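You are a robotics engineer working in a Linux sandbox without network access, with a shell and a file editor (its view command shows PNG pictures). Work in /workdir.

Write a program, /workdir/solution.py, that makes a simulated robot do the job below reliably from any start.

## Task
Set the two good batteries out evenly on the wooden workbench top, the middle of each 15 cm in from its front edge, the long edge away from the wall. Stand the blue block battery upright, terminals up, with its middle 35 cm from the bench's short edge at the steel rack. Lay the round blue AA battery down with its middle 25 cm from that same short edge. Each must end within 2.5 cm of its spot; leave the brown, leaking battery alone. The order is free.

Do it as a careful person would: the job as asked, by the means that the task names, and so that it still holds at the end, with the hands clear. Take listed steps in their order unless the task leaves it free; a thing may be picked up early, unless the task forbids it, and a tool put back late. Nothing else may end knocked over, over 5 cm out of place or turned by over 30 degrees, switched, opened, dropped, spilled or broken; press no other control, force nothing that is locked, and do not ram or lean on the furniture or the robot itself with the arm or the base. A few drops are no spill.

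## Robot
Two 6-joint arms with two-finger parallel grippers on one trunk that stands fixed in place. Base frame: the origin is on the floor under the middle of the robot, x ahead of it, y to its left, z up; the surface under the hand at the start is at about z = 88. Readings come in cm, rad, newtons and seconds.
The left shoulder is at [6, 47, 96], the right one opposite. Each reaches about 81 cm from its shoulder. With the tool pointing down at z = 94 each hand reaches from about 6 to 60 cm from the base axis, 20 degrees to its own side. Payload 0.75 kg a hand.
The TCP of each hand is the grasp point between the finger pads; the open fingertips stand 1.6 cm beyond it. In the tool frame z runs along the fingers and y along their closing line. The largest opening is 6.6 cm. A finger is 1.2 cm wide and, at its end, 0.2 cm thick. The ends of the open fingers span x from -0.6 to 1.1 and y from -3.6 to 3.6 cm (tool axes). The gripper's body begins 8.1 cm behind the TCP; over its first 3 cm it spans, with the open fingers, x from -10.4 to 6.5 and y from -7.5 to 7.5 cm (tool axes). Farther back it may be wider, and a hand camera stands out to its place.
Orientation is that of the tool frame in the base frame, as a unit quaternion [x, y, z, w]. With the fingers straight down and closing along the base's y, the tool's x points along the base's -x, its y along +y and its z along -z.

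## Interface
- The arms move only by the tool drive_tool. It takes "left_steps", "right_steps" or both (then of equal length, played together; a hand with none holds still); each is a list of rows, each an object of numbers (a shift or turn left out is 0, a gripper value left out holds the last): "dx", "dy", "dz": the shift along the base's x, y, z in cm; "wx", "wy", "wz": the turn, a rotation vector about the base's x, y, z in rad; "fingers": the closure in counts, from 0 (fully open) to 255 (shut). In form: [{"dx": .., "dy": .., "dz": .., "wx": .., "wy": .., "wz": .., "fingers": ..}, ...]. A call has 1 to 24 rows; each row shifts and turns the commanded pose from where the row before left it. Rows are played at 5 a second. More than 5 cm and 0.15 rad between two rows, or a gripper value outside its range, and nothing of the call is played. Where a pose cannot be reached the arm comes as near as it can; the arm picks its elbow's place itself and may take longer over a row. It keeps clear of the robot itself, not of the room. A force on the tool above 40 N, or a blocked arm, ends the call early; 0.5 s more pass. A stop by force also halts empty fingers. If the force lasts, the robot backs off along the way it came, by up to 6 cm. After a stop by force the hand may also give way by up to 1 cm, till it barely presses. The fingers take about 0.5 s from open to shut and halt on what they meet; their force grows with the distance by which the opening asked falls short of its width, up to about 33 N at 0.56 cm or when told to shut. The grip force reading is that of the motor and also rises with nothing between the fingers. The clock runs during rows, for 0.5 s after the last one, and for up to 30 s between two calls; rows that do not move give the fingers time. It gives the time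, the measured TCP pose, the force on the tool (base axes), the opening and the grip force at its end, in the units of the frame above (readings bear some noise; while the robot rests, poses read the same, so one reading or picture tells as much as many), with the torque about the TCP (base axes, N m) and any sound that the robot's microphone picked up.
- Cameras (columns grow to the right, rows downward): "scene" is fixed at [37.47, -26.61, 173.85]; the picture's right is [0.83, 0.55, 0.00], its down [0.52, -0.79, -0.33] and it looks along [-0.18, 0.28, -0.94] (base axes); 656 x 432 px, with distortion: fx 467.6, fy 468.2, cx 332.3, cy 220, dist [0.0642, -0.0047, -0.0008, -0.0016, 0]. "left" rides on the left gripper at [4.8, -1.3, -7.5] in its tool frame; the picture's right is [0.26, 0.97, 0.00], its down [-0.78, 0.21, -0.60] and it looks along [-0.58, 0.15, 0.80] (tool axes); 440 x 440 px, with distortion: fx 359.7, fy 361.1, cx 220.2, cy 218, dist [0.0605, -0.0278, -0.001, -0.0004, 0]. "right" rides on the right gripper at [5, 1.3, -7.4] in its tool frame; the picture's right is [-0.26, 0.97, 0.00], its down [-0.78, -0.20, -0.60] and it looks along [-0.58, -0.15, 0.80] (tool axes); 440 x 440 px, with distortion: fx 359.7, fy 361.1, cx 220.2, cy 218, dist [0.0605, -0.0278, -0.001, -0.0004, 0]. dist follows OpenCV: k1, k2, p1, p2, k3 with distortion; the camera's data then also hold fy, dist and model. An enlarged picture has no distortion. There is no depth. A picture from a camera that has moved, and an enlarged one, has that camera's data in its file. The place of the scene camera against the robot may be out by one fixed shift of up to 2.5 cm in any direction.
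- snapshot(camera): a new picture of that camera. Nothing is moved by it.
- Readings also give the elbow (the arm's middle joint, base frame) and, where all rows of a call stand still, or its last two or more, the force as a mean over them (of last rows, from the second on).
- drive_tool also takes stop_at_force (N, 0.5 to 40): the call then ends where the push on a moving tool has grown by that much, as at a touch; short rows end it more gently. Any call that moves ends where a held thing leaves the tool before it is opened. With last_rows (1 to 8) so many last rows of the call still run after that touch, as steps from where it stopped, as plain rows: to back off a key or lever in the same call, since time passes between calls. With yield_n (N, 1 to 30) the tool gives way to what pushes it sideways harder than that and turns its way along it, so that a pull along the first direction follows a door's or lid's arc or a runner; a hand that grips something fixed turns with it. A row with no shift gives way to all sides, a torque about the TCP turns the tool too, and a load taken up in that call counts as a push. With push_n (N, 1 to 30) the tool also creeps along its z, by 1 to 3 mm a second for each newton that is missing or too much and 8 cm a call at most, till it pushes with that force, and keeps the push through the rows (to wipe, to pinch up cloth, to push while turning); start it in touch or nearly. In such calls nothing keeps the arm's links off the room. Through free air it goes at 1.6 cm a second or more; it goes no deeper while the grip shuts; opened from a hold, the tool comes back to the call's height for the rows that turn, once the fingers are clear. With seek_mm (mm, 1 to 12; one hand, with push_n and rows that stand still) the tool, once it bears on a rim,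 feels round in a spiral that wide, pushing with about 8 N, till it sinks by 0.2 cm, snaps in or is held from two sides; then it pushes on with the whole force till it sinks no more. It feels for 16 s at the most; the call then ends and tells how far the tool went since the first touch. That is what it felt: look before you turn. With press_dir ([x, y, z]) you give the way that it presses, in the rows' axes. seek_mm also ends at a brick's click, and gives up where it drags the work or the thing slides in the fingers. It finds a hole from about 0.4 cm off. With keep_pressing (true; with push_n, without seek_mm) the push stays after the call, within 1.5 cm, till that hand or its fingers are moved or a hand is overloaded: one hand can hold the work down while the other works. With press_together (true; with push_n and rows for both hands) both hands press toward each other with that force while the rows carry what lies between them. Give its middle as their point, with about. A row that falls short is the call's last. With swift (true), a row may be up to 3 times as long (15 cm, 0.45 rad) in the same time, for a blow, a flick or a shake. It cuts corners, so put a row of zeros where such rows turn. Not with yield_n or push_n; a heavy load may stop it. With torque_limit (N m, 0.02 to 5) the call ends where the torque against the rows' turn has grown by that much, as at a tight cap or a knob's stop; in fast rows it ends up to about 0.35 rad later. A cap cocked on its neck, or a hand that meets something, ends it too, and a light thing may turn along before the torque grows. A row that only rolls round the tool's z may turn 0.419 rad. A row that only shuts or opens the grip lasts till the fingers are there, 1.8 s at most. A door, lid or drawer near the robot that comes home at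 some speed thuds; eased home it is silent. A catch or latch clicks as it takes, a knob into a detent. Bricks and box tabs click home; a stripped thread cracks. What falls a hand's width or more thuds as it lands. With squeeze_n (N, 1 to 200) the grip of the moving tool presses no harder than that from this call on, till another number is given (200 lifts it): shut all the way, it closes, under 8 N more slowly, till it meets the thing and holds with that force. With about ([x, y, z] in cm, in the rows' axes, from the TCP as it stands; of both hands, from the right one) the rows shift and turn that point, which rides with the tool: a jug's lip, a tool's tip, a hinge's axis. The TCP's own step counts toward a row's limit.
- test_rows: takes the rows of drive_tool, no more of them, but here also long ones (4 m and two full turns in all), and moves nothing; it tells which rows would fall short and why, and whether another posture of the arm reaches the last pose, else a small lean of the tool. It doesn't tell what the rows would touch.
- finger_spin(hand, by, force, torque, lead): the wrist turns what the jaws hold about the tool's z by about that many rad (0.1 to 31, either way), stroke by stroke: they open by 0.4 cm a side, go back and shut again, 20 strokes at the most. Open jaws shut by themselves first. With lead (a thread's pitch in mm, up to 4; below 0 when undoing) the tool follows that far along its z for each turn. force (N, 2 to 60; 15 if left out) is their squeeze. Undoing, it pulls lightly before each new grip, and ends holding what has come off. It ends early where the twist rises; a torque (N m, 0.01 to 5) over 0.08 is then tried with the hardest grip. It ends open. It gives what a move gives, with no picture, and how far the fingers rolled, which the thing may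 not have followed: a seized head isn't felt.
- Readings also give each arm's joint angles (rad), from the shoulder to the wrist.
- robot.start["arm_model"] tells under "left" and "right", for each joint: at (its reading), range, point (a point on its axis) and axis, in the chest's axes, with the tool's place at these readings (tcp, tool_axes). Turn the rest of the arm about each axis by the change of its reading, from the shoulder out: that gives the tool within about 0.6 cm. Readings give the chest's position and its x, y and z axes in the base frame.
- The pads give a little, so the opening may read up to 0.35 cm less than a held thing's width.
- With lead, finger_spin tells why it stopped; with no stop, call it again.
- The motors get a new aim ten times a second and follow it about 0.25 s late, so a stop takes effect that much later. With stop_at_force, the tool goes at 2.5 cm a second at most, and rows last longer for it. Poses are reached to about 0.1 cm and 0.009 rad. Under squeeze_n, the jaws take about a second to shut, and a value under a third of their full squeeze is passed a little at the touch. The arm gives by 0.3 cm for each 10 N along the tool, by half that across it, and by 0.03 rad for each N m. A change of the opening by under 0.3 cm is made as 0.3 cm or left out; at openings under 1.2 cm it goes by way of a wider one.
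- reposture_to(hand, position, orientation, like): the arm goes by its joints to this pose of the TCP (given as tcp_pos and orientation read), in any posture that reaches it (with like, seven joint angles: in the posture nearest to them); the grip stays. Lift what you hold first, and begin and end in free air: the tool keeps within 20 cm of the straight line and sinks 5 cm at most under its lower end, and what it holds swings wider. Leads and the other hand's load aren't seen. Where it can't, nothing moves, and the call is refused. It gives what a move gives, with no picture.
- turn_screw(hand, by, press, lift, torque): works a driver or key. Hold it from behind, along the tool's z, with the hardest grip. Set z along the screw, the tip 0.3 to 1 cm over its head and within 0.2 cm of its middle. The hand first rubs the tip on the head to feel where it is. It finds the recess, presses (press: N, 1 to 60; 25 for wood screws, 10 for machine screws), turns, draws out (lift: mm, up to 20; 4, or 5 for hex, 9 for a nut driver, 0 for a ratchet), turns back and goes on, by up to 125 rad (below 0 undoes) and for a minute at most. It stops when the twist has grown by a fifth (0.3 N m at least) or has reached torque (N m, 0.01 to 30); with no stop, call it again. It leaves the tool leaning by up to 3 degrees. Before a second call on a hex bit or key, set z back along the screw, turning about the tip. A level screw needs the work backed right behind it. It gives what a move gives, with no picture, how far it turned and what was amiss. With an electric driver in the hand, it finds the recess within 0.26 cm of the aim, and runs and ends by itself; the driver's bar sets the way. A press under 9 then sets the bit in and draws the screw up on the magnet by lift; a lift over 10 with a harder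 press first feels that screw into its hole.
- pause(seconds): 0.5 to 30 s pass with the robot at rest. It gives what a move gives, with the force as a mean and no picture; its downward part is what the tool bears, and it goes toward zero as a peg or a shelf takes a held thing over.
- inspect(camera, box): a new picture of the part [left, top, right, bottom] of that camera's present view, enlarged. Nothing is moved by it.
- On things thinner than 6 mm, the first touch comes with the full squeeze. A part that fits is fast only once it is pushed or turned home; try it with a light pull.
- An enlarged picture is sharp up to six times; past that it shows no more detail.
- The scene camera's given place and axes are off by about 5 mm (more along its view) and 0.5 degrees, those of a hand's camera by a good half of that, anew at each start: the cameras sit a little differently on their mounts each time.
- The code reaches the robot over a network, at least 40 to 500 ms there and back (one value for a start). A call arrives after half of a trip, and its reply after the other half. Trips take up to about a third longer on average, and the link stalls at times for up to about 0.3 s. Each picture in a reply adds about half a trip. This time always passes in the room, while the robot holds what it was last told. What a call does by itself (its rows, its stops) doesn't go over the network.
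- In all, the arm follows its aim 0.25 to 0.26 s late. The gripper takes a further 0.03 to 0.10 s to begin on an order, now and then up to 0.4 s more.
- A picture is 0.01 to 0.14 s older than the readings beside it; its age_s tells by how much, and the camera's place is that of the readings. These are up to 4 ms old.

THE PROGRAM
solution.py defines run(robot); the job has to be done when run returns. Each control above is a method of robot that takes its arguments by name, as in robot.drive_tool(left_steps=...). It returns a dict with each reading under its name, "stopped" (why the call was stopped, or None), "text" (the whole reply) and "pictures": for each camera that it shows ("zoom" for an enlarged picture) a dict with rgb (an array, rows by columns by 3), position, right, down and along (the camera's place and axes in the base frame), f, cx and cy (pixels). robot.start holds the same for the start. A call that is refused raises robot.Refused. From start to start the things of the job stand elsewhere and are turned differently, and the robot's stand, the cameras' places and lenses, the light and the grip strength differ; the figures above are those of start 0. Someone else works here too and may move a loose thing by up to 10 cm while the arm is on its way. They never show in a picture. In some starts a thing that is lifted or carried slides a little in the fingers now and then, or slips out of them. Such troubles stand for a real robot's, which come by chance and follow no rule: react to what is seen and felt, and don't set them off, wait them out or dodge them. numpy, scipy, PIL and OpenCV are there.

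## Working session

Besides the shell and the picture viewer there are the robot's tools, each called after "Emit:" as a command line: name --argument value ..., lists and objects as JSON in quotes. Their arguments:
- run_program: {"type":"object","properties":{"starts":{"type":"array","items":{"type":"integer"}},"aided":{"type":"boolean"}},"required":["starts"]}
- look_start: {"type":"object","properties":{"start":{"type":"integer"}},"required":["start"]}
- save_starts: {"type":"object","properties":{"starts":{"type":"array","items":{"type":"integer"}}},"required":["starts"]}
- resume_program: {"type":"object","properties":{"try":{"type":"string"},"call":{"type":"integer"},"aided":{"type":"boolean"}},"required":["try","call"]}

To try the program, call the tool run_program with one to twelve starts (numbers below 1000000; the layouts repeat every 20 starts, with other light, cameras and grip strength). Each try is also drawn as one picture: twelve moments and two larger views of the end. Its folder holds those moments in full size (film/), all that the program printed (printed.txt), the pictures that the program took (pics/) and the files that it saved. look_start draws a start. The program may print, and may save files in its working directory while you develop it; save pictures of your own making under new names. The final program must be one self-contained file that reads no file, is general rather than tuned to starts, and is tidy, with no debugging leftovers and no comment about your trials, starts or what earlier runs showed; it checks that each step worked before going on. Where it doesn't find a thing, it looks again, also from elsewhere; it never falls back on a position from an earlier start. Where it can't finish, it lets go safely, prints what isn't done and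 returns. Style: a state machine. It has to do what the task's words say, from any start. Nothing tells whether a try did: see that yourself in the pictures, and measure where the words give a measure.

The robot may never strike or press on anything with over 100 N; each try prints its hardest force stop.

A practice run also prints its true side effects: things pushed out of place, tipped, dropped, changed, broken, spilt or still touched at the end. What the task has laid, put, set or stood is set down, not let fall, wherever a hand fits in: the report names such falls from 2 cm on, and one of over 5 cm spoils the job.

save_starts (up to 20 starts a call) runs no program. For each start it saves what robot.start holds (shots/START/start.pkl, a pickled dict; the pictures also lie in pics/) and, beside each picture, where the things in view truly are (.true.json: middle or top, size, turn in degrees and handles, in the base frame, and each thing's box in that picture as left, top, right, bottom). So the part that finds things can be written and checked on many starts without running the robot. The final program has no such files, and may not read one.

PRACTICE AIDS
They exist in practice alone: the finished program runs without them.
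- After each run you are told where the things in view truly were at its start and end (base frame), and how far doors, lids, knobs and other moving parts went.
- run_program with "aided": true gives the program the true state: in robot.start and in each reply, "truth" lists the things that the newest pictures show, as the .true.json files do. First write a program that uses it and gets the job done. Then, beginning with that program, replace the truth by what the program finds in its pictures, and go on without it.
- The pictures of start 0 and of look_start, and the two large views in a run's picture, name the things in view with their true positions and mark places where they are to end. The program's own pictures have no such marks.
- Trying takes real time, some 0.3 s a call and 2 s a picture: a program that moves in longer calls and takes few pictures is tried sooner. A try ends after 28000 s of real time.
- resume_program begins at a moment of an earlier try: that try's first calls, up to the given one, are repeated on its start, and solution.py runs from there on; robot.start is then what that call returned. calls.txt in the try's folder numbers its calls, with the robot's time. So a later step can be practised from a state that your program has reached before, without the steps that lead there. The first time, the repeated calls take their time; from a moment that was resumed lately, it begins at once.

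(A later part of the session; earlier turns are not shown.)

```bash
cd /workdir && sed -n 1,520p solution.py
```

```text
"""Set the block battery and the AA battery out on the workbench.

The hand cameras survey the bench first. The wood grain in these pictures
calibrates both arms; the same pictures give the bench's edges and whatever
stands or hangs in the way. A state machine then finds, grips, carries and sets
down one battery after the other, and measures the result before it ends.

Lengths are in cm, forces in N, angles in rad unless a name says otherwise.
Poses are 4 x 4 matrices in the base frame.
"""
import copy
import enum
import itertools
from collections import Counter
from dataclasses import dataclass, replace
from functools import cached_property

import cv2
import numpy as np
from scipy import ndimage
from scipy.optimize import least_squares
from scipy.spatial import cKDTree
from scipy.spatial.transform import Rotation

# The job.
FROM_FRONT = 15.0
FROM_END = {"AA battery": 25.0, "block battery": 35.0}
TOLERANCE = 2.5
GOOD_ENOUGH = 1.0
EDGE_ROUNDING = 0.6     # the flat top begins this far inside the board's outline

# The robot.
BENCH_HEIGHT_GUESS = 88.0
FULL_OPENING = 6.6
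TIP_LENGTH = 1.7
PAD_GIVE = 0.15
SAG = 1.2               # how far joint friction may leave a moving hand under its command
FRICTION_FORCE = 7.0    # what it adds to the force reading on the way down
UP = np.array([0.0, 0.0, 1.0])


class Trouble(Exception):
    """A step did not work out."""


# Besides Trouble, what the reckoning on an odd picture may raise.
FAULTS = (Trouble, ArithmeticError, LookupError, ValueError, cv2.error)


# ------------------------------------------------------------------ geometry

def turn(axis, angle):
    """Rotation matrices about axis 0, 1 or 2, for one angle or an array of them."""
    angle = np.asarray(angle, float)
    i, j = (axis + 1) % 3, (axis + 2) % 3
    matrix = np.zeros(angle.shape + (3, 3))
    matrix[..., axis, axis] = 1.0
    matrix[..., i, i] = matrix[..., j, j] = np.cos(angle)
    matrix[..., j, i] = np.sin(angle)
    matrix[..., i, j] = -matrix[..., j, i]
    return matrix


def frame(rotation, position):
    pose = np.zeros(np.shape(rotation)[:-2] + (4, 4))
    pose[..., :3, :3] = rotation
    pose[..., :3, 3] = position
    pose[..., 3, 3] = 1.0
    return pose


def apply(pose, points):
    return points @ np.swapaxes(pose[..., :3, :3], -1, -2) + pose[..., None, :3, 3]


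def shifted(pose, shift):
    return frame(pose[..., :3, :3], pose[..., :3, 3] + shift)


def difference(start, end):
    """The shift and the rotation vector that lead from one pose to another."""
    rotation = Rotation.from_matrix(end[:3, :3] @ start[:3, :3].T)
    return end[:3, 3] - start[:3, 3], rotation.as_rotvec()


def moved(pose, shift, rotation_vector):
    rotation = Rotation.from_rotvec(rotation_vector).as_matrix()
    return frame(rotation @ pose[:3, :3], pose[:3, 3] + shift)


def between(start, end, fractions):
    """Poses on the straight way from one pose to another."""
    shift, rotation = difference(start, end)
    turns = Rotation.from_rotvec(np.outer(fractions, rotation)).as_matrix()
    return frame(turns @ start[:3, :3], start[:3, 3] + np.outer(fractions, shift))


def hand_pose(position, yaw, lean=0.0, roll=0.0):
    """Fingers down, camera facing along yaw; lean swings the fingertips that way."""
    return frame(turn(2, yaw) @ turn(1, -lean) @ turn(0, roll) @ turn(1, np.pi), position)


def heading(vector):
    return np.arctan2(vector[1], vector[0])


def box_corners(half_sizes):
    return np.array(list(itertools.product((-1, 1), repeat=3))) * half_sizes


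class Chain:
    """An arm's geometry. Its angles: swing, rise, fold, roll, bend and spin."""

    def __init__(self, model, chest):
        points = apply(chest, np.array(model["point"] + [model["tcp"]]))
        self.shoulder = points[1]
        self.upper, self.fore, self.hand = np.linalg.norm(
            points[[3, 5, 7]] - points[[1, 3, 5]], axis=1)
        roll, bend, spin = (model["range"][joint][1] for joint in (4, 5, 6))
        self.lowest = np.array([-np.pi, 0.22, 0.35, 0.9 - roll, 0.4, 0.15 - spin])
        self.highest = np.array([np.pi, 2.6, 2.6, roll - 0.9, bend - 0.08, spin - 0.15])

    def links(self, angles):
        """Elbow, wrist and tool pose."""
        swing, rise, fold, roll, bend, spin = np.moveaxis(angles, -1, 0)
        axes = turn(2, swing) @ turn(1, -rise)
        elbow = self.shoulder + self.upper * axes[..., 0]
        axes = axes @ turn(1, fold)
        wrist = elbow + self.fore * axes[..., 0]
        axes = axes @ turn(0, roll) @ turn(1, bend) @ turn(0, spin) @ turn(1, np.pi / 2)
        return elbow, wrist, frame(axes, wrist + self.hand * axes[..., 2])

    def pose(self, angles):
        return self.links(angles)[2]

    def angles(self, pose):
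        """The elbow-up posture; out of reach, the arm is stretched straight."""
        x, y, z = np.moveaxis(
            pose[..., :3, 3] - self.hand * pose[..., :3, 2] - self.shoulder, -1, 0)
        a, b = self.upper, self.fore
        cosine = (x * x + y * y + z * z - a * a - b * b) / (2 * a * b)
        fold = np.arccos(np.clip(cosine, -1, 1))
        swing = np.arctan2(y, x)
        rise = np.arctan2(z, np.hypot(x, y)) + np.arctan2(b * np.sin(fold), a + b * np.cos(fold))
        rest = turn(1, rise - fold) @ turn(2, -swing) @ pose[..., :3, :3] @ turn(1, -np.pi / 2)
        roll = np.arctan2(rest[..., 1, 0], -rest[..., 2, 0])
        bend = np.arccos(np.clip(rest[..., 0, 0], -1, 1))
        spin = np.arctan2(rest[..., 0, 1], rest[..., 0, 2])
        return np.stack([swing, rise, fold, roll, bend, spin], -1)

    def margin(self, angles):
        """How far the posture is from the nearest joint limit."""
        return np.minimum(angles - self.lowest, self.highest - angles).min(-1)


# ---------------------------------------------------------------------- arms

def stations(*entries):
    return [hand_pose(entry[:3], *np.radians(entry[3:])) for entry in entries]


# Hand poses close to the robot: x, y, z, then yaw, lean and roll in degrees.
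REST = dict(zip(("right", "left"), stations((21, -24, 106, 50, 5, 0), (21, 24, 106, -60, 10, 0))))
SURVEY = {
    "right": stations((20, -26, 108, 0, 0, 0), (20, -22, 124, 10, 45, 0), (21, -24, 100, 10, 20, 0),
                      (25, -22, 104, -40, -12, 0), (30, -17, 106, -90, -15, 0),
                      (31, -6, 102, -90, 10, 0), (27, -8, 102, 0, 0, 0), (26, -6, 104, 50, 5, 0),
                      (26, -14, 100, 15, 15, 20)),
    "left": stations((22, 28, 108, 0, 0, 0), (30, 16, 104, 45, -5, 0), (28, 20, 100, 0, 20, -15),
                     (30, 12, 102, -35, 0, 0), (32, 8, 100, -50, 25, 15),
                     (33, 18, 106, -90, -10, 0), (40, 22, 122, -80, 45, 0),
                     (24, 16, 124, -50, 45, 0)),
}


def camera_pose(picture):
    axes = np.column_stack([picture["right"], picture["down"], picture["along"]])
    return frame(Rotation.from_matrix(axes).as_matrix(), picture["position"])


class Arm:
    """One arm and its camera.

    `errors` holds the offsets of the six joints, the turn and the shift of the
    camera on its mount, and the shift of the shoulder. All poses that go in and
    out are corrected for them.
    """

    ERROR_SPREAD = np.r_[np.radians([1, 1, 1, 3, 3, 3, 0.4, 0.4, 0.4]), [0.35] * 3, [0.1] * 3]

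    def __init__(self, robot, side):
        self.robot, self.side, self.reading = robot, side, robot.start
        chest = frame(np.transpose(robot.start["chest axes"]), robot.start["chest position"])
        self.chain = Chain(robot.start["arm_model"][side], chest)
        self.command = self.reported()
        self.mount = np.linalg.inv(self.command) @ camera_pose(robot.start["pictures"][side])
        self.errors = np.zeros(len(self.ERROR_SPREAD))
        self.finger_mask = self.wood_warmth = None
        self.gripping = False
        self.tried_grips = []

    def read(self, name):
        return self.reading[f"{self.side}_{name}"]

    def reported(self):
        return frame(Rotation.from_quat(self.read("orientation")).as_matrix(), self.read("tcp_pos"))

    def tool(self, angles):
        pose = self.chain.pose(angles + self.errors[:6])
        pose[..., :3, 3] += self.errors[12:]
        return pose

    def lens(self):
        """The camera's pose in the tool frame."""
        return self.mount @ moved(np.eye(4), self.errors[9:12], self.errors[6:9])

    def angles(self, pose):
        pose = frame(pose[..., :3, :3], pose[..., :3, 3] - self.errors[12:])
        return self.chain.angles(pose) - self.errors[:6]

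    def pose(self):
        return self.tool(self.chain.angles(self.reported()))

    def look(self):
        return View(self, self.robot.snapshot(camera=self.side)["pictures"][self.side])

    def drive(self, rows):
        for first in range(0, len(rows), 24):
            try:
                self.reading = self.robot.drive_tool(
                    **{f"{self.side}_steps": rows[first:first + 24]})
            except self.robot.Refused as refusal:
                self.command = self.reported()
                raise Trouble(f"the {self.side} arm refused a move: {refusal}")
            if self.reading["stopped"]:
                self.command = self.reported()
                raise Trouble(f"the {self.side} arm stopped: {self.reading['stopped']}")

    def nudge(self, shift, rotation=(0.0, 0.0, 0.0), pace=1.0):
        """Shift and turn the commanded pose, starting and ending gently."""
        count = np.ceil(max(np.linalg.norm(shift) / 2.2, np.linalg.norm(rotation) / 0.093) / pace)
        shares = np.diff(-np.cos(np.linspace(0, np.pi, max(int(count), 2) + 1)) / 2)
        steps = np.outer(np.r_[shares, 0, 0], np.r_[shift, rotation]).tolist()
        self.command = moved(self.command, shift, rotation)
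        self.drive([dict(zip(("dx", "dy", "dz", "wx", "wy", "wz"), step)) for step in steps])

    def move(self, pose, pace=1.0):
        self.nudge(*difference(self.command, self.chain.pose(self.angles(pose))), pace)

    def lower(self, pose, beyond=0.0):
        """Feel the way down to a pose, or a little beyond; tells whether the hand met something.

        The joints' friction holds the hand off its command and shows in the force
        reading. So each step starts from the measured pose, and a touch is a stall
        with more force than friction explains; an early one has to come twice.
        """
        self.move(shifted(pose, 2.2 * UP), pace=0.25)
        friction, stalls = FRICTION_FORCE, 0
        for _ in range(24):
            shift, rotation = difference(self.pose(), pose)
            gap = -shift[2]
            if gap + beyond < 0.1:
                break
            step = 0.2 if stalls else min(gap + beyond, max(0.3, 0.4 * gap))
            if gap > 1.3 and not stalls:
                self.nudge(np.r_[shift[:2], -step], 0.8 * rotation)
            else:
                self.nudge(-step * UP)
            force, left = self.read("contact_force")[2], self.pose()[2, 3] - pose[2, 3]
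            stalled = gap - left < step - 0.1
            stalls = stalls + 1 if stalled and force > friction + 3.0 else 0
            if stalls > (left > 0.3) or force > friction + 14.0:
                return True
            if not stalled and gap > 0.6:
                friction = max(friction, force)
        return False

    def set_opening(self, opening):
        """Move the fingers slowly, so that they neither knock nor fling anything."""
        count = int(abs(opening - self.read("width")) / 0.5) + 1
        openings = np.linspace(self.read("width"), opening, count + 1)[1:]
        closures = np.clip(255 * (1 - openings / FULL_OPENING), 0, 255).round().tolist()
        self.gripping = opening == 0.0
        self.drive([{"fingers": closure} for closure in closures] + [{"dx": 0.0}] * 2)


# ------------------------------------------------------------------ pictures

def disc(radius):
    return cv2.getStructuringElement(cv2.MORPH_ELLIPSE, (2 * radius + 1,) * 2)


def grown(mask, radius):
    return cv2.dilate(mask.astype(np.uint8), disc(radius)) > 0


def shrunk(mask, radius):
    return ~grown(~mask, radius)


class View:
    """A picture of a hand camera, freed of distortion and sorted by colour."""

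    def __init__(self, arm, picture):
        self.arm = arm
        self.angles = arm.chain.angles(camera_pose(picture) @ np.linalg.inv(arm.mount))
        self.optics = np.array([[picture["f"], 0, picture["cx"]],
                                [0, picture.get("fy", picture["f"]), picture["cy"]], [0, 0, 1]])
        distortion = np.array(picture.get("dist", np.zeros(5)), float)
        rgb = picture["rgb"].astype(np.float32)
        self.rgb = cv2.undistort(rgb, self.optics, distortion)
        self.inside = cv2.undistort(np.ones_like(rgb[..., 0]), self.optics, distortion) > 0.999
        self.inside[[0, -1]] = self.inside[:, [0, -1]] = False

        red, green, blue = cv2.split(cv2.GaussianBlur(self.rgb, (0, 0), 1.0))
        self.brightness = red / np.percentile(red, 90)
        self.warmth = (red - blue) / (red + blue + 30)
        self.red = red > 1.55 * green + 12
        self.pale = (self.brightness > 0.42) & (red < 1.4 * green) & self.inside
        self.burnt_out = red > 240

    @cached_property
    def wood(self):
        """What is about as warm in colour as the bench top, or too bright to tell."""
        return self.pale & ((self.warmth > self.arm.wood_warmth - 0.085) | self.burnt_out)

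    def tool(self):
        return self.arm.tool(self.angles)

    def camera(self):
        return self.tool() @ self.arm.lens()

    def projection(self):
        return self.optics @ np.linalg.inv(self.camera())[:3]

    def pixels(self, points):
        """Where points appear; those behind the camera fall outside the picture."""
        matrix = self.projection()
        image = points @ matrix[:, :3].T + matrix[:, 3]
        depth = image[..., 2:]
        return np.where(depth > 1.0, image[..., :2] / np.maximum(depth, 1.0), -1.0)

    def sample(self, image, points):
        """The image's values at these points, zero outside of the picture."""
        height, width = image.shape[:2]
        column, row = np.moveaxis(np.rint(self.pixels(points)).astype(int), -1, 0)
        row, column = row.clip(0, height - 1), column.clip(0, width - 1)
        values = image[row, column]
        values[~self.inside[row, column]] = 0
        return values

    def rays(self, pixels):
        """Directions in the camera's frame."""
        return np.c_[pixels, np.ones(len(pixels))] @ np.linalg.inv(self.optics).T

    def on_plane(self, pixels, height):
        return meet_plane(self.camera(), self.rays(pixels), height)

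    def without(self, corners):
        """This view with the outline of a box blanked out."""
        pixels, outline = self.pixels(corners), np.zeros(self.inside.shape, np.uint8)
        if (pixels != -1.0).all():
            cv2.fillConvexPoly(outline, cv2.convexHull(np.rint(pixels).astype(np.int32)), 1)
        view = copy.copy(self)
        view.inside = self.inside & ~grown(outline, 5)
        return view


def learn_camera(arm, views):
    """The fingers stay dark in all of a camera's pictures; the wood is their warmest surface."""
    own = [view for view in views if view.arm is arm]
    arm.finger_mask = grown(np.max([view.brightness for view in own], axis=0) < 0.45, 3)
    warmth = np.concatenate([view.warmth[view.pale & ~view.burnt_out] for view in own])
    arm.wood_warmth = np.percentile(warmth, 80)


def meet_plane(camera, rays, height):
    directions = np.einsum("...ij,...j->...i", camera[..., :3, :3], rays)
    origin = camera[..., :3, 3]
    return origin + directions * ((height - origin[..., 2]) / directions[..., 2])[..., None]


class TopView:
    """A grid on the bench plane: rows run along x, columns along y."""

    ORIGIN, EXTENT = np.array([10.0, -52.0]), np.array([58.0, 100.0])

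    def __init__(self, height, cell):
        self.height, self.cell = height, cell
        self.shape = tuple(np.rint(self.EXTENT / cell).astype(int))

    def points(self, cells):
        cells = np.asarray(cells, float)
        return np.c_[self.ORIGIN + self.cell * cells, np.full(len(cells), self.height)]

    def draw(self, view, image):
        to_plane = np.array([[0, self.cell, self.ORIGIN[0]], [self.cell, 0, self.ORIGIN[1]],
                             [0, 0, self.height], [0, 0, 1]])
        matrix = view.projection() @ to_plane
        top = cv2.warpPerspective(image.astype(np.float32), matrix, self.shape[::-1],
                                  flags=cv2.INTER_LINEAR | cv2.WARP_INVERSE_MAP)
        rows, columns = np.ogrid[:self.shape[0], :self.shape[1]]
        top[matrix[2, 0] * columns + matrix[2, 1] * rows + matrix[2, 2] < 1.0] = 0
        return top


# --------------------------------------------------------------- calibration

def grain(view, top):
    """The wood's fine pattern seen from above, and where it is visible."""
    visible = (top.draw(view, shrunk(view.wood, 4)) > 0.99).astype(np.float32)
    shade = top.draw(view, np.log(view.rgb[..., 1] + view.rgb[..., 2] + 10)) * visible

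    def smooth(width):
        sigma = width / top.cell
        return (cv2.GaussianBlur(shade, (0, 0), sigma)
                / (cv2.GaussianBlur(visible, (0, 0), sigma) + 1e-6))

    return (smooth(0.08) - smooth(0.4)) * visible, visible


def peak_offset(before, at, after):
    return 0.5 * (before - after) / min(before - 2 * at + after, -1e-9)


def find_patch(patch, area):
    """The patch's shift from the middle of the area, or None if it is not there."""
    score = cv2.matchTemplate(area, patch, cv2.TM_CCOEFF_NORMED)
    row, column = np.unravel_index(score.argmax(), score.shape)
    last = len(score) - 1
    if score[row, column] < 0.55 or min(row, column) == 0 or max(row, column) == last:
        return None
    return np.array([row + peak_offset(*score[row - 1:row + 2, column]),
                     column + peak_offset(*score[row, column - 1:column + 2])]) - last / 2


def match_grain(views, height, cell, search):
    """Pairs of sightings of the same bit of wood: view numbers, rays and their spread."""
    top = TopView(height, cell)
    half, reach = round(1.6 / cell), round(search / cell)
    patterns, visible = zip(*(grain(view, top) for view in views))
    shown = np.array([cv2.blur(mask, (2 * half + 1,) * 2) for mask in visible]) > 0.97
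    eyes = np.array([view.camera()[:3, 3] for view in views])
    border = half + reach
    sightings, spreads = [], []
    for cell_at in itertools.product(*(range(border, size - border, 3 * half // 2)
                                       for size in top.shape)):
        row, column = cell_at
        pixel_size = (((eyes - top.points([cell_at])) ** 2).sum(1)
                      / (eyes[:, 2] - height) / views[0].optics[0, 0])
        seen = [k for k in np.argsort(pixel_size) if shown[k, row, column] and pixel_size[k] < 0.25]
        for other in seen[1:]:
            shift = find_patch(
                patterns[seen[0]][row - half:row + half + 1, column - half:column + half + 1],
                patterns[other][row - border:row + border + 1, column - border:column + border + 1])
            if shift is not None:
                sightings += [(seen[0], row, column), (other, *(cell_at + shift))]
                spreads.append(0.04 + 0.5 * pixel_size[other])
    if len(spreads) < 100:
        raise Trouble("too little of the bench top is in view")
    sightings = np.array(sightings)
    numbers, rays = sightings[:, 0].astype(int), np.zeros((len(sightings), 3))
    for number, view in enumerate(views):
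        own = numbers == number
        rays[own] = view.rays(view.pixels(top.points(sightings[own, 1:])))
    return numbers, rays, np.array(spreads)


def adjust(arms, views, height, numbers, rays, spreads):
    """Fit the arms' errors and the bench height so that the sightings agree."""
    prior = np.r_[np.tile(Arm.ERROR_SPREAD, len(arms)), 2.0]
    angles = np.array([view.angles for view in views])

    def gaps(scaled):
        values = scaled * prior
        cameras = np.zeros((len(views), 4, 4))
        for arm, errors in zip(arms, np.split(values[:-1], len(arms))):
            arm.errors = errors
            own = [view.arm is arm for view in views]
            cameras[own] = arm.tool(angles[own]) @ arm.lens()
        spots = meet_plane(cameras[numbers], rays, BENCH_HEIGHT_GUESS + values[-1])[:, :2]
        return (spots[::2] - spots[1::2]) / spreads[:, None]

    scaled = np.concatenate([arm.errors for arm in arms] + [[height - BENCH_HEIGHT_GUESS]]) / prior
    for _ in range(10):
        gap = gaps(scaled)
        size = np.linalg.norm(gap, axis=1)
        weight = np.repeat(0.3 / (1 + (size / max(1.0, np.median(size))) ** 2) ** 2, 2)
        slope = np.column_stack([(gaps(scaled + step) - gap).ravel() / 1e-3
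                                 for step in 1e-3 * np.eye(len(scaled))])
        scaled = scaled - np.linalg.solve(slope.T * weight @ slope + np.eye(len(scaled)),
                                          slope.T * weight @ gap.ravel() + scaled)
    agree = np.linalg.norm(gaps(scaled), axis=1) < 2.0
    return BENCH_HEIGHT_GUESS + scaled[-1] * prior[-1], agree


def calibrate(arms, views):
    """Calibrate the arms on the wood grain, coarse to fine; gives the bench's height."""
    height = BENCH_HEIGHT_GUESS
    for cell, search in ((0.16, 5.0), (0.1, 1.2)):
        numbers, rays, spreads = match_grain(views, height, cell, search)
        height, agree = adjust(arms, views, height, numbers, rays, spreads)
    if agree.mean() < 0.8:
        raise Trouble("the pictures of the bench top do not agree")
    return height


# --------------------------------------------------------------------- bench

@dataclass
class Bench:
    """The bench top. Its axes start at the front corner by the rack."""

    pose: np.ndarray

    @property
    def height(self):
        return self.pose[2, 3]

    def point(self, from_front, from_end):
```

```bash
cd /workdir && sed -n 520,1000p solution.py
```

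```text
    def point(self, from_front, from_end):
        return (self.pose @ [from_front, from_end, 0.0, 1.0])[:3]

    def spot(self, kind):
        return self.point(FROM_FRONT, FROM_END[kind.name])

    def local(self, points):
        """Distances from the front edge, from the rack's end and above the top."""
        return (points - self.pose[:3, 3]) @ self.pose[:3, :3]


def bare_wood(views, top):
    """Where nearly all views show wood; whatever lies below the top shifts from view to view."""
    wood, seen = np.zeros((2,) + top.shape)
    for view in views:
        wood += top.draw(view, view.wood & ~view.arm.finger_mask)
        seen += top.draw(view, view.inside & ~view.arm.finger_mask)
    return wood > 0.75 * seen


def edge_evidence(views, top, axis):
    """Where the wood ends towards the robot (axis 0) or towards the rack (axis 1).

    Only cameras on the inner side count: they cannot see the board's side face.
    """
    total, gap = np.zeros(top.shape, np.float32), round(0.3 / top.cell)
    places = top.ORIGIN[axis] + top.cell * np.indices(top.shape)[axis]
    for view in views:
        usable = top.draw(view, shrunk(view.inside & ~view.arm.finger_mask, 2)) > 0.99
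        usable &= places < view.camera()[axis, 3] - 0.5
        colour = cv2.GaussianBlur(np.log(top.draw(view, view.rgb) + 10), (0, 0), 1.0)
        step = np.roll(colour, -gap, axis) - np.roll(colour, gap, axis)
        contrast = np.clip(step[..., 0] + 2 * (step[..., 0] - step[..., 2]).clip(0), 0, 0.35)
        wood = np.roll(top.draw(view, view.wood) > 0.5, -2 * gap, axis)
        total += contrast * (wood & np.roll(usable, -gap, axis) & np.roll(usable, gap, axis))
    return total / 0.35


def find_bench(views, height):
    """The two square edges that the pictures support best, with bare wood inside of them."""
    top = TopView(height, 0.1)
    wood, inset = bare_wood(views, top), round(1.0 / top.cell)
    evidence = [edge_evidence(views, top, axis) * np.roll(wood, -inset, axis) for axis in (0, 1)]
    cells = [(top.points(np.argwhere(image > 0.5)), image[image > 0.5]) for image in evidence]

    def support(angle):
        """For both edges at this turn, how much speaks for each distance from the robot."""
        votes = []
        for axis, (points, weights) in enumerate(cells):
            bins = np.rint(points @ turn(2, angle)[:, axis] / top.cell).astype(int) + 1000
            votes.append(ndimage.gaussian_filter1d(np.bincount(bins, weights, 2000), 2.5))
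        return np.array(votes) * top.cell

    angle = max(np.radians(np.arange(-15, 15, 0.15)), key=lambda a: support(a).max(1).sum())
    votes, distances = support(angle), (np.arange(2000) - 1000) * top.cell
    offsets = distances[votes.argmax(1)]
    rivals = votes * (np.abs(distances - offsets[:, None]) > 1.5)
    if (votes.max(1) < np.maximum(15, 1.5 * rivals.max(1))).any():
        raise Trouble("the bench's edges are not clearly in view")
    return Bench(frame(turn(2, angle), turn(2, angle) @ np.r_[offsets + EDGE_ROUNDING, height]))


# ----------------------------------------------------------------- batteries

def rings(radius, levels):
    around = np.linspace(0, 2 * np.pi, 16, endpoint=False)
    return np.array([[radius * np.cos(a), radius * np.sin(a), z] for z in levels for a in around])


@dataclass(frozen=True, eq=False)
class Kind:
    """A battery type. Its z axis runs along it, to the terminals or the metal cap."""

    name: str
    half_sizes: np.ndarray
    blue_body: np.ndarray
    metal_end: np.ndarray
    rest_axes: tuple
    stands: bool


AA = Kind("AA battery", half_sizes=np.array([0.72, 0.72, 2.5]),
          blue_body=rings(0.68, (-2.5, 1.17)), metal_end=rings(0.3, (1.6, 2.1)),
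          rest_axes=(0, 2), stands=False)
BLOCK = Kind("block battery", half_sizes=np.array([1.3, 0.88, 2.4]),
             blue_body=box_corners([1.23, 0.8, 2.16]) - 0.12 * UP,
             metal_end=np.mgrid[-0.9:0.9:13j, -0.45:0.45:7j, 2.08:2.08:1j].reshape(3, -1).T,
             rest_axes=(0, 1, 2), stands=True)
KINDS = (AA, BLOCK)
RESTING = (turn(1, -np.pi / 2), turn(0, np.pi / 2), np.eye(3))
DIRECTIONS = turn(2, np.linspace(0, 2 * np.pi, 24, endpoint=False))[:, :2, 0]
GOOD_FIT = 0.2


@dataclass(frozen=True, eq=False)
class Battery:
    kind: Kind
    pose: np.ndarray
    misfit: float = 0.0

    @property
    def middle(self):
        return self.pose[:3, 3]

    @property
    def rest_axis(self):
        return int(np.abs(self.pose[2, :3]).argmax())

    @property
    def half_height(self):
        return self.kind.half_sizes[self.rest_axis]

    @property
    def right_way_up(self):
        return self.pose[2, 2] > 0.9 if self.kind.stands else abs(self.pose[2, 2]) < 0.3

    def distance(self, point):
        return np.linalg.norm((self.middle - point)[:2])

    def corners(self):
        return apply(self.pose, box_corners(self.kind.half_sizes))

    def core(self):
        """Points along its length."""
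        return apply(self.pose, np.outer(np.linspace(-2.1, 2.1, 5), UP))

    def flipped(self):
        """The same blue body with the metal at its other end."""
        pose = self.pose @ frame(turn(0, np.pi), 2 * self.kind.blue_body.mean(0))
        pose[2, 3] = self.middle[2]
        return replace(self, pose=pose)


class Blob:
    """A blue patch in a picture.

    Glossy faces mirror the wood, and fingers may hide a part. So the battery's
    outline lies between two bounds: the blue, and all around it that is no wood.
    """

    def __init__(self, view, blue, place):
        self.view, self.place, self.projection = view, place, view.projection()
        self.pixel_size = (self.projection @ np.r_[place, 1])[2] / view.optics[0, 0]
        self.area = blue.sum() * self.pixel_size ** 2

        distance = cv2.distanceTransform((~blue).astype(np.uint8), cv2.DIST_L2, 3) * self.pixel_size
        around = (distance > 0.5) & (distance < 1.5)
        wood = around & view.wood
        self.on_wood = wood.sum() > 0.25 * around.sum()
        level = np.median(view.brightness[wood]) if wood.any() else 1.0
        no_wood = ((view.brightness < 0.72 * level) | ((view.warmth < 0.02) & ~view.wood)
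                   | ~view.inside)
        labels, _ = ndimage.label(no_wood & (distance < 3.0))
        self.least, self.most = self.extent(blue), self.extent(np.isin(labels, labels[blue]))
        cut_off = grown(~view.inside, 1) & grown(blue, 2)
        if cut_off.any():
            self.most[self.extent(cut_off) > self.least - 10] = np.inf
        self.trust = 0.3 / (1 + ((self.most - self.least) * self.pixel_size / 0.7) ** 2)

    @staticmethod
    def extent(mask):
        return (np.argwhere(mask)[:, ::-1] @ DIRECTIONS.T).max(0) + 0.5

    def misfit(self, points):
        """How far the outline of these points lies off the patch, in each direction."""
        image = points @ self.projection[:, :3].T + self.projection[:, 3]
        extent = (image[:, :2] / image[:, 2:] @ DIRECTIONS.T).max(0)
        beyond = extent - np.clip(extent, self.least, self.most)
        return (beyond + self.trust * (extent - self.least)) * self.pixel_size

    def metal_evidence(self, battery):
        """How much speaks for the metal being at this end; zero where the end is out of sight."""
        view, points = self.view, apply(battery.pose, battery.kind.metal_end)
        visible = view.sample(~view.arm.finger_mask, points)
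        if visible.mean() < 0.7:
            return 0.0
        warmth, brightness, wood = (view.sample(image, points[visible])
                                    for image in (view.warmth, view.brightness, view.wood))
        if battery.kind is AA:      # its cap is neither blue nor wood
            return np.mean((warmth > -0.06) & ~wood) - 0.25
        sight = view.camera()[:3, 3] - battery.middle
        if sight @ battery.pose[:3, 2] < 0.25 * np.linalg.norm(sight):
            return 0.0
        contrast = np.ptp(np.percentile([warmth, brightness], [10, 90], axis=1), axis=0).sum()
        return contrast - 0.22      # terminals stand out, the foot is plain


def blue_patches(view, bridge):
    """The blue parts of a picture; those less than two `bridge` pixels apart count as one."""
    cores = grown(shrunk((view.warmth < -0.09) & (view.rgb[..., 2] > 35) & view.inside, 1), 1)
    blue = grown(cores, 2) & (view.warmth < -0.04)
    labels, count = ndimage.label(grown(blue, bridge))
    return [blue & (labels == label) for label in range(1, count + 1)]


def blue_blobs(view, bench):
    """The blue patches of a battery's size that lie on the bench."""
    blobs = []
    for patch in blue_patches(view, round(100 / (view.camera()[2, 3] - bench.height) - 1.5)):
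        middle = np.argwhere(patch)[:, ::-1].mean(0, keepdims=True)
        place = view.on_plane(middle, bench.height + 1.5)[0]
        from_front, from_end, _ = bench.local(place)
        if -3 < from_front < 50 and -3 < from_end < 110 and (view.pixels(place) > 0).all():
            blobs.append(Blob(view, patch, place))
    return [blob for blob in blobs if blob.on_wood and 1.0 < blob.area < 24.0]


def fit_outline(kind, pose_of, start, blobs):
    """The battery whose outline suits the patches best, among the poses pose_of(values)."""
    def misfits(values):
        points = apply(pose_of(values), kind.blue_body)
        return np.concatenate([blob.misfit(points) for blob in blobs])

    fit = least_squares(misfits, start, method="lm", max_nfev=80)
    return Battery(kind, pose_of(fit.x), float(np.sqrt(np.mean(fit.fun ** 2))))


def refit(battery, blobs):
    """The battery, shifted and turned on the bench to where the patches show it."""
    def pose_of(values):
        return moved(battery.pose, [values[0], values[1], 0], values[2] * UP)

    return fit_outline(battery.kind, pose_of, np.zeros(3), blobs)


def found_again(battery, view, bench):
    """The battery as this view shows it, if it is still in its place; otherwise None."""
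    for blob in blue_blobs(view, bench):
        if battery.distance(blob.place) < 3.0:
            seen = refit(battery, [blob])
            shift, rotation = difference(battery.pose, seen.pose)
            if seen.misfit < GOOD_FIT and np.linalg.norm(shift) < 0.8 and abs(rotation[2]) < 0.35:
                return seen
    return None


def blue_between_fingers(view):
    corridor = np.zeros(view.inside.shape, np.uint8)
    ends = view.pixels(apply(view.tool(), np.array([[0.0, 0.0, -1.5], [1.0, 0.0, 2.5]])))
    cv2.line(corridor, *np.rint(ends).astype(int).tolist(), 1, 50)
    patches = [blue for blue in blue_patches(view, 4) if corridor[blue].sum() > 100]
    return np.any(patches + [np.zeros_like(view.inside)], axis=0)


def slid_in_hand(battery, view):
    """The held battery, if the view shows that it slid or swivelled between the pads."""
    blue, axes = blue_between_fingers(view), view.tool()[:3, :3]
    if not blue.any():
        return None
    blob = Blob(view, blue, battery.middle)
    blob.trust = 0.3 * np.isfinite(blob.most)

    def pose_of(values):
        across, along, down, swivel = np.r_[values, 0, 0, 0][:4]
        return moved(battery.pose, axes @ [along, across, down], swivel * axes[:, 1])

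    unmoved = fit_outline(battery.kind, pose_of, [0.0], [blob])
    slid = min((fit_outline(battery.kind, pose_of, [0.0, 0.0, down, swivel], [blob])
                for down in (0.0, 2.0) for swivel in (0.0, 0.4, -0.4)), key=lambda fit: fit.misfit)
    shift, rotation = difference(battery.pose, slid.pose)
    likely = -4.0 < shift[2] < 0.3 and np.linalg.norm(rotation) < 0.7
    return slid if likely and slid.misfit < min(0.1, unmoved.misfit - 0.15) else None


def identify(blobs, height):
    """Which battery these patches show and how it rests, or None if they leave it open."""
    place = np.mean([blob.place[:2] for blob in blobs], axis=0)
    guesses = [Battery(kind, frame(turn(2, yaw) @ RESTING[axis],
                                   [*place, height + kind.half_sizes[axis]]))
               for kind in KINDS for axis in kind.rest_axes for yaw in np.radians([0, 60, 120])]
    best = min((refit(guess, blobs) for guess in guesses), key=lambda battery: battery.misfit)
    lead = sum(blob.metal_evidence(best) - blob.metal_evidence(best.flipped()) for blob in blobs)
    if lead < 0:
        best = refit(best.flipped(), blobs)
    end_unclear = best.kind.stands and abs(lead) < 0.04
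    return None if best.misfit > GOOD_FIT or end_unclear else best


def sightings(views, bench):
    """The patches in these views, grouped by place; at most one of each view in a group."""
    groups = []
    blobs = [blob for view in views for blob in blue_blobs(view, bench)]
    for blob in sorted(blobs, key=lambda blob: blob.pixel_size):
        near = [group for group in groups if np.linalg.norm(group[0].place - blob.place) < 3.0]
        if not near:
            groups.append([blob])
        elif all(other.view is not blob.view for other in near[0]):
            near[0].append(blob)
    return groups


# ----------------------------------------------------------------- obstacles

def red_things(views, height):
    """Points that fill the bin and the lamp: what looks red from wherever it is seen."""
    grid = np.moveaxis(np.mgrid[15:75, -45:45, 1:50], 0, -1) + height * UP
    red, other = np.zeros((2,) + grid.shape[:3])
    sight, bare = np.zeros(grid.shape), np.zeros(grid.shape[:2], bool)
    for view in views:
        is_red = grown(view.red, 2)
        seen, rays = view.sample(is_red, grid), grid - view.camera()[:3, 3]
        red += seen
        sight += seen[..., None] * rays / np.linalg.norm(rays, axis=-1, keepdims=True)
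        other += view.sample(~is_red & ~view.arm.finger_mask & (view.brightness > 0.3), grid)
        bare |= view.sample(view.wood, grid[:, :, 0])
    standing = grown((red[:, :, 0] > 0) & ~bare, 1)[..., None]
    hanging = (grid[..., 2] > height + 22) & (np.linalg.norm(sight, axis=-1) < 0.956 * red)
    solid = (red > 0) & (other <= 0.34 * red) & (standing | hanging)
    labels, _ = ndimage.label(solid)
    solid &= np.bincount(labels.ravel())[labels] > 300
    solid[..., :-2] |= solid[..., 2:].copy()        # undersides are out of sight
    return grid[solid]


class Clutter:
    """Where low things lie: spots that did not show wood the last times they were seen."""

    def __init__(self, bench):
        self.bench, self.top = bench, TopView(bench.height + 0.6, 0.4)
        self.strikes = np.zeros(self.top.shape, int)

    def add(self, view):
        covered = self.top.draw(view, ~view.wood & view.inside & ~view.arm.finger_mask) > 0.9
        by_battery = grown(self.top.draw(view, view.warmth < -0.09) > 0.5, 4)
        self.strikes[covered & ~by_battery] += 1
        self.strikes[self.top.draw(view, view.wood) > 0.5] = 0

    def points(self):
        labels, _ = ndimage.label(self.strikes >= 2, np.ones((3, 3)))
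        things = (labels > 0) & (np.bincount(labels.ravel())[labels] >= 8)
        points = self.top.points(np.argwhere(things))
        points = points[self.bench.local(points)[:, :2].min(1) > 1.5]
        return np.r_[points, points + UP]


# Spheres that enclose a finger (y counts from its pad) and the hand: x, y, z, radius.
FINGER = np.array([[0.2, 0.2, 1.0, 0.7], [0.2, 0.5, -0.4, 1.0],
                   [0, 1.0, -2.4, 1.6], [0, 1.6, -5, 2.5]])
HAND = np.array([[0, -5.5, -9, 2.5], [0, 0, -9, 3.0], [0, 5.5, -9, 2.5], [5, 0, -8.5, 2.7],
                 [4, 0, -12, 3.0], [-7.5, 0, -13, 3.5], [0, 0, -13, 4.5], [0, 0, -17, 3.8]])
LINK_RADIUS = 4.0
LOAD_RADIUS = 2.0       # leaves room for a battery to slide


def spheres(arm, poses, opening, load=None):
    """Middles and radii of the fingers, the hand, the forearm and a load given in tool axes."""
    finger = FINGER + [0, opening / 2, 0, 0]
    hand = np.r_[finger, finger * [1, -1, 1, 1], HAND]
    load = np.zeros((0, 3)) if load is None else load
    elbow, wrist, _ = arm.chain.links(arm.angles(poses) + arm.errors[:6])
    forearm = np.linspace(wrist, elbow, 8, axis=-2)
    return (np.concatenate([apply(poses, hand[:, :3]), forearm, apply(poses, load)], -2),
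            np.r_[hand[:, 3], [LINK_RADIUS] * 8, [LOAD_RADIUS] * len(load)])


class Space:
    """The room that an arm has among the obstacles."""

    AMPLE = 4.0

    def __init__(self, arm, height, points):
        self.arm, self.height, self.tree = arm, height, cKDTree(points)

    def clearance(self, poses, opening, load=None, tips_on_bench=False):
        """The least gap at each pose; far below zero for a pose that is out of reach."""
        gap = np.full(len(poses), -99.0)
        reachable = self.arm.chain.margin(self.arm.angles(poses)) > 0
        if reachable.any():
            middles, radii = spheres(self.arm, poses[reachable], opening, load)
            nearest = self.tree.query(middles, distance_upper_bound=radii.max() + self.AMPLE)[0]
            above = middles[..., 2] - self.height
            if load is not None:
                above[:, -len(load):] += LOAD_RADIUS
            if tips_on_bench:
                above[:, :2 * len(FINGER)] = np.inf
            gap[reachable] = (np.minimum(nearest, above) - radii).min(-1).clip(max=self.AMPLE)
        return gap

    def has_room(self, batteries):
        """For each battery, whether it touches no obstacle."""
        return np.array([self.tree.query(battery.core())[0].min() for battery in batteries]) > 1.8

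    def travel_clearance(self, poses, opening, load=None):
        """The same on the move, when the hand may sag below its command."""
        sagged = self.clearance(shifted(poses, -SAG * UP), opening, load)
        gap = self.clearance(poses, opening, load)
        return np.where(sagged > -99, np.minimum(gap, sagged), gap)

    def route(self, start, end, opening, load=None):
        """The poses to pass on the plainest way that is clear, or None."""
        def raised(pose, level):
            return shifted(pose, max(level - pose[2, 3], 0.0) * UP)

        home, level = REST[self.arm.side], max(start[2, 3], end[2, 3])
        halfway = between(start, end, [0.5])[0]
        aside = turn(2, heading(end[:3, 3] - start[:3, 3]))[:, 1]
        routes = [[]] + [[shifted(halfway, by * aside)] for by in (4, -4, 8, -8, 13, -13)]
        routes += [[raised(start, level + by), raised(end, level + by)] for by in (0, 1.5, 3.5, 7)]
        for stop in (raised(frame(home[:3, :3], halfway[:3, 3]), level), home):
            routes += [[stop], [raised(start, level + 3), stop, raised(end, level + 3)]]

        at_start, at_end = self.travel_clearance(np.array([start, end]), opening, load)
        wanted, gaps = min(1.8 if load is None else 0.8, at_start, at_end) - 0.3, []
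        for stops in routes:
            poses = np.concatenate([between(a, b, np.linspace(0, 1, 25)[1:])
                                    for a, b in zip([start] + stops, stops + [end])])
            leaps = np.abs(np.diff(self.arm.angles(poses), axis=0)).max()
            gaps.append(self.travel_clearance(poses, opening, load).min() if leaps < 1 else -99.0)
            if gaps[-1] >= max(wanted, -1.0):
                return stops + [end]
        if max(gaps) < min(0.0, max(at_start, -2.0) - 0.3):
            return None
        return routes[int(np.argmax(gaps))] + [end]


# ------------------------------------------------------------------ planning

LEANS = np.radians([0, 12, -12, 24, -24, 35, -35, 45, -45, 55, -55])
YAWS = np.radians(np.arange(-180, 180, 15))
FINGER_GAP = 1.3        # between each pad and the battery on the way down and up
HOVER = 3.0             # of the fingertips over the battery
CARRY = 3.8             # of the battery over the bench


@dataclass(frozen=True, eq=False)
class Transfer:
    """One way to grip a battery and to set it down elsewhere."""

    space: Space
    width: float
    battery: Battery
    grip: np.ndarray
    goal: Battery
    release: np.ndarray
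    cost: float

    @property
    def arm(self):
        return self.space.arm

    @property
    def opening(self):
        return self.width + 2 * FINGER_GAP

    def carried(self, tool):
        """The battery when the hand that holds it is at this pose."""
        return Battery(self.battery.kind, tool @ np.linalg.inv(self.grip) @ self.battery.pose)

    def height(self, tool):
        """Of the battery over the bench, when the hand that holds it is at this pose."""
        return self.carried(tool).corners()[:, 2].min() - self.space.height

    def load(self):
        return self.carried(np.eye(4)).core()

    def has_way(self):
        ends = shifted(np.array([self.grip, self.release]), CARRY * UP)
        return self.space.route(*ends, self.width, self.load()) is not None

    def regripped(self, battery, grip):
        """The same transfer when the battery sits otherwise in the hand."""
        transfer = replace(self, battery=battery, grip=grip)
        exact = self.goal.pose @ np.linalg.inv(battery.pose) @ grip
        for release in between(exact, self.release, [0.0, 0.5, 1.0]):
            miss = self.goal.middle - transfer.carried(release).middle
            release = shifted(release, np.r_[miss[:2], -transfer.height(release)])
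            poses = np.array([release, shifted(release, 2.2 * UP)])
            if self.space.clearance(poses, self.opening, tips_on_bench=True).min() > 0.2:
                return replace(transfer, release=release)
        return transfer


def grip_pose(battery, yaw, lean):
    """The pads on the battery's middle, as far as the bench lets the fingertips go."""
    pose = hand_pose(battery.middle, yaw, lean)
    room = (battery.half_height - 0.25 - 0.7 * abs(np.sin(lean))) / np.cos(lean)
    return shifted(pose, -max(TIP_LENGTH - room, 0.2) * pose[:3, 2])


def over(pose, battery):
    """The pose drawn back along the fingers until their tips are clear of the battery."""
```

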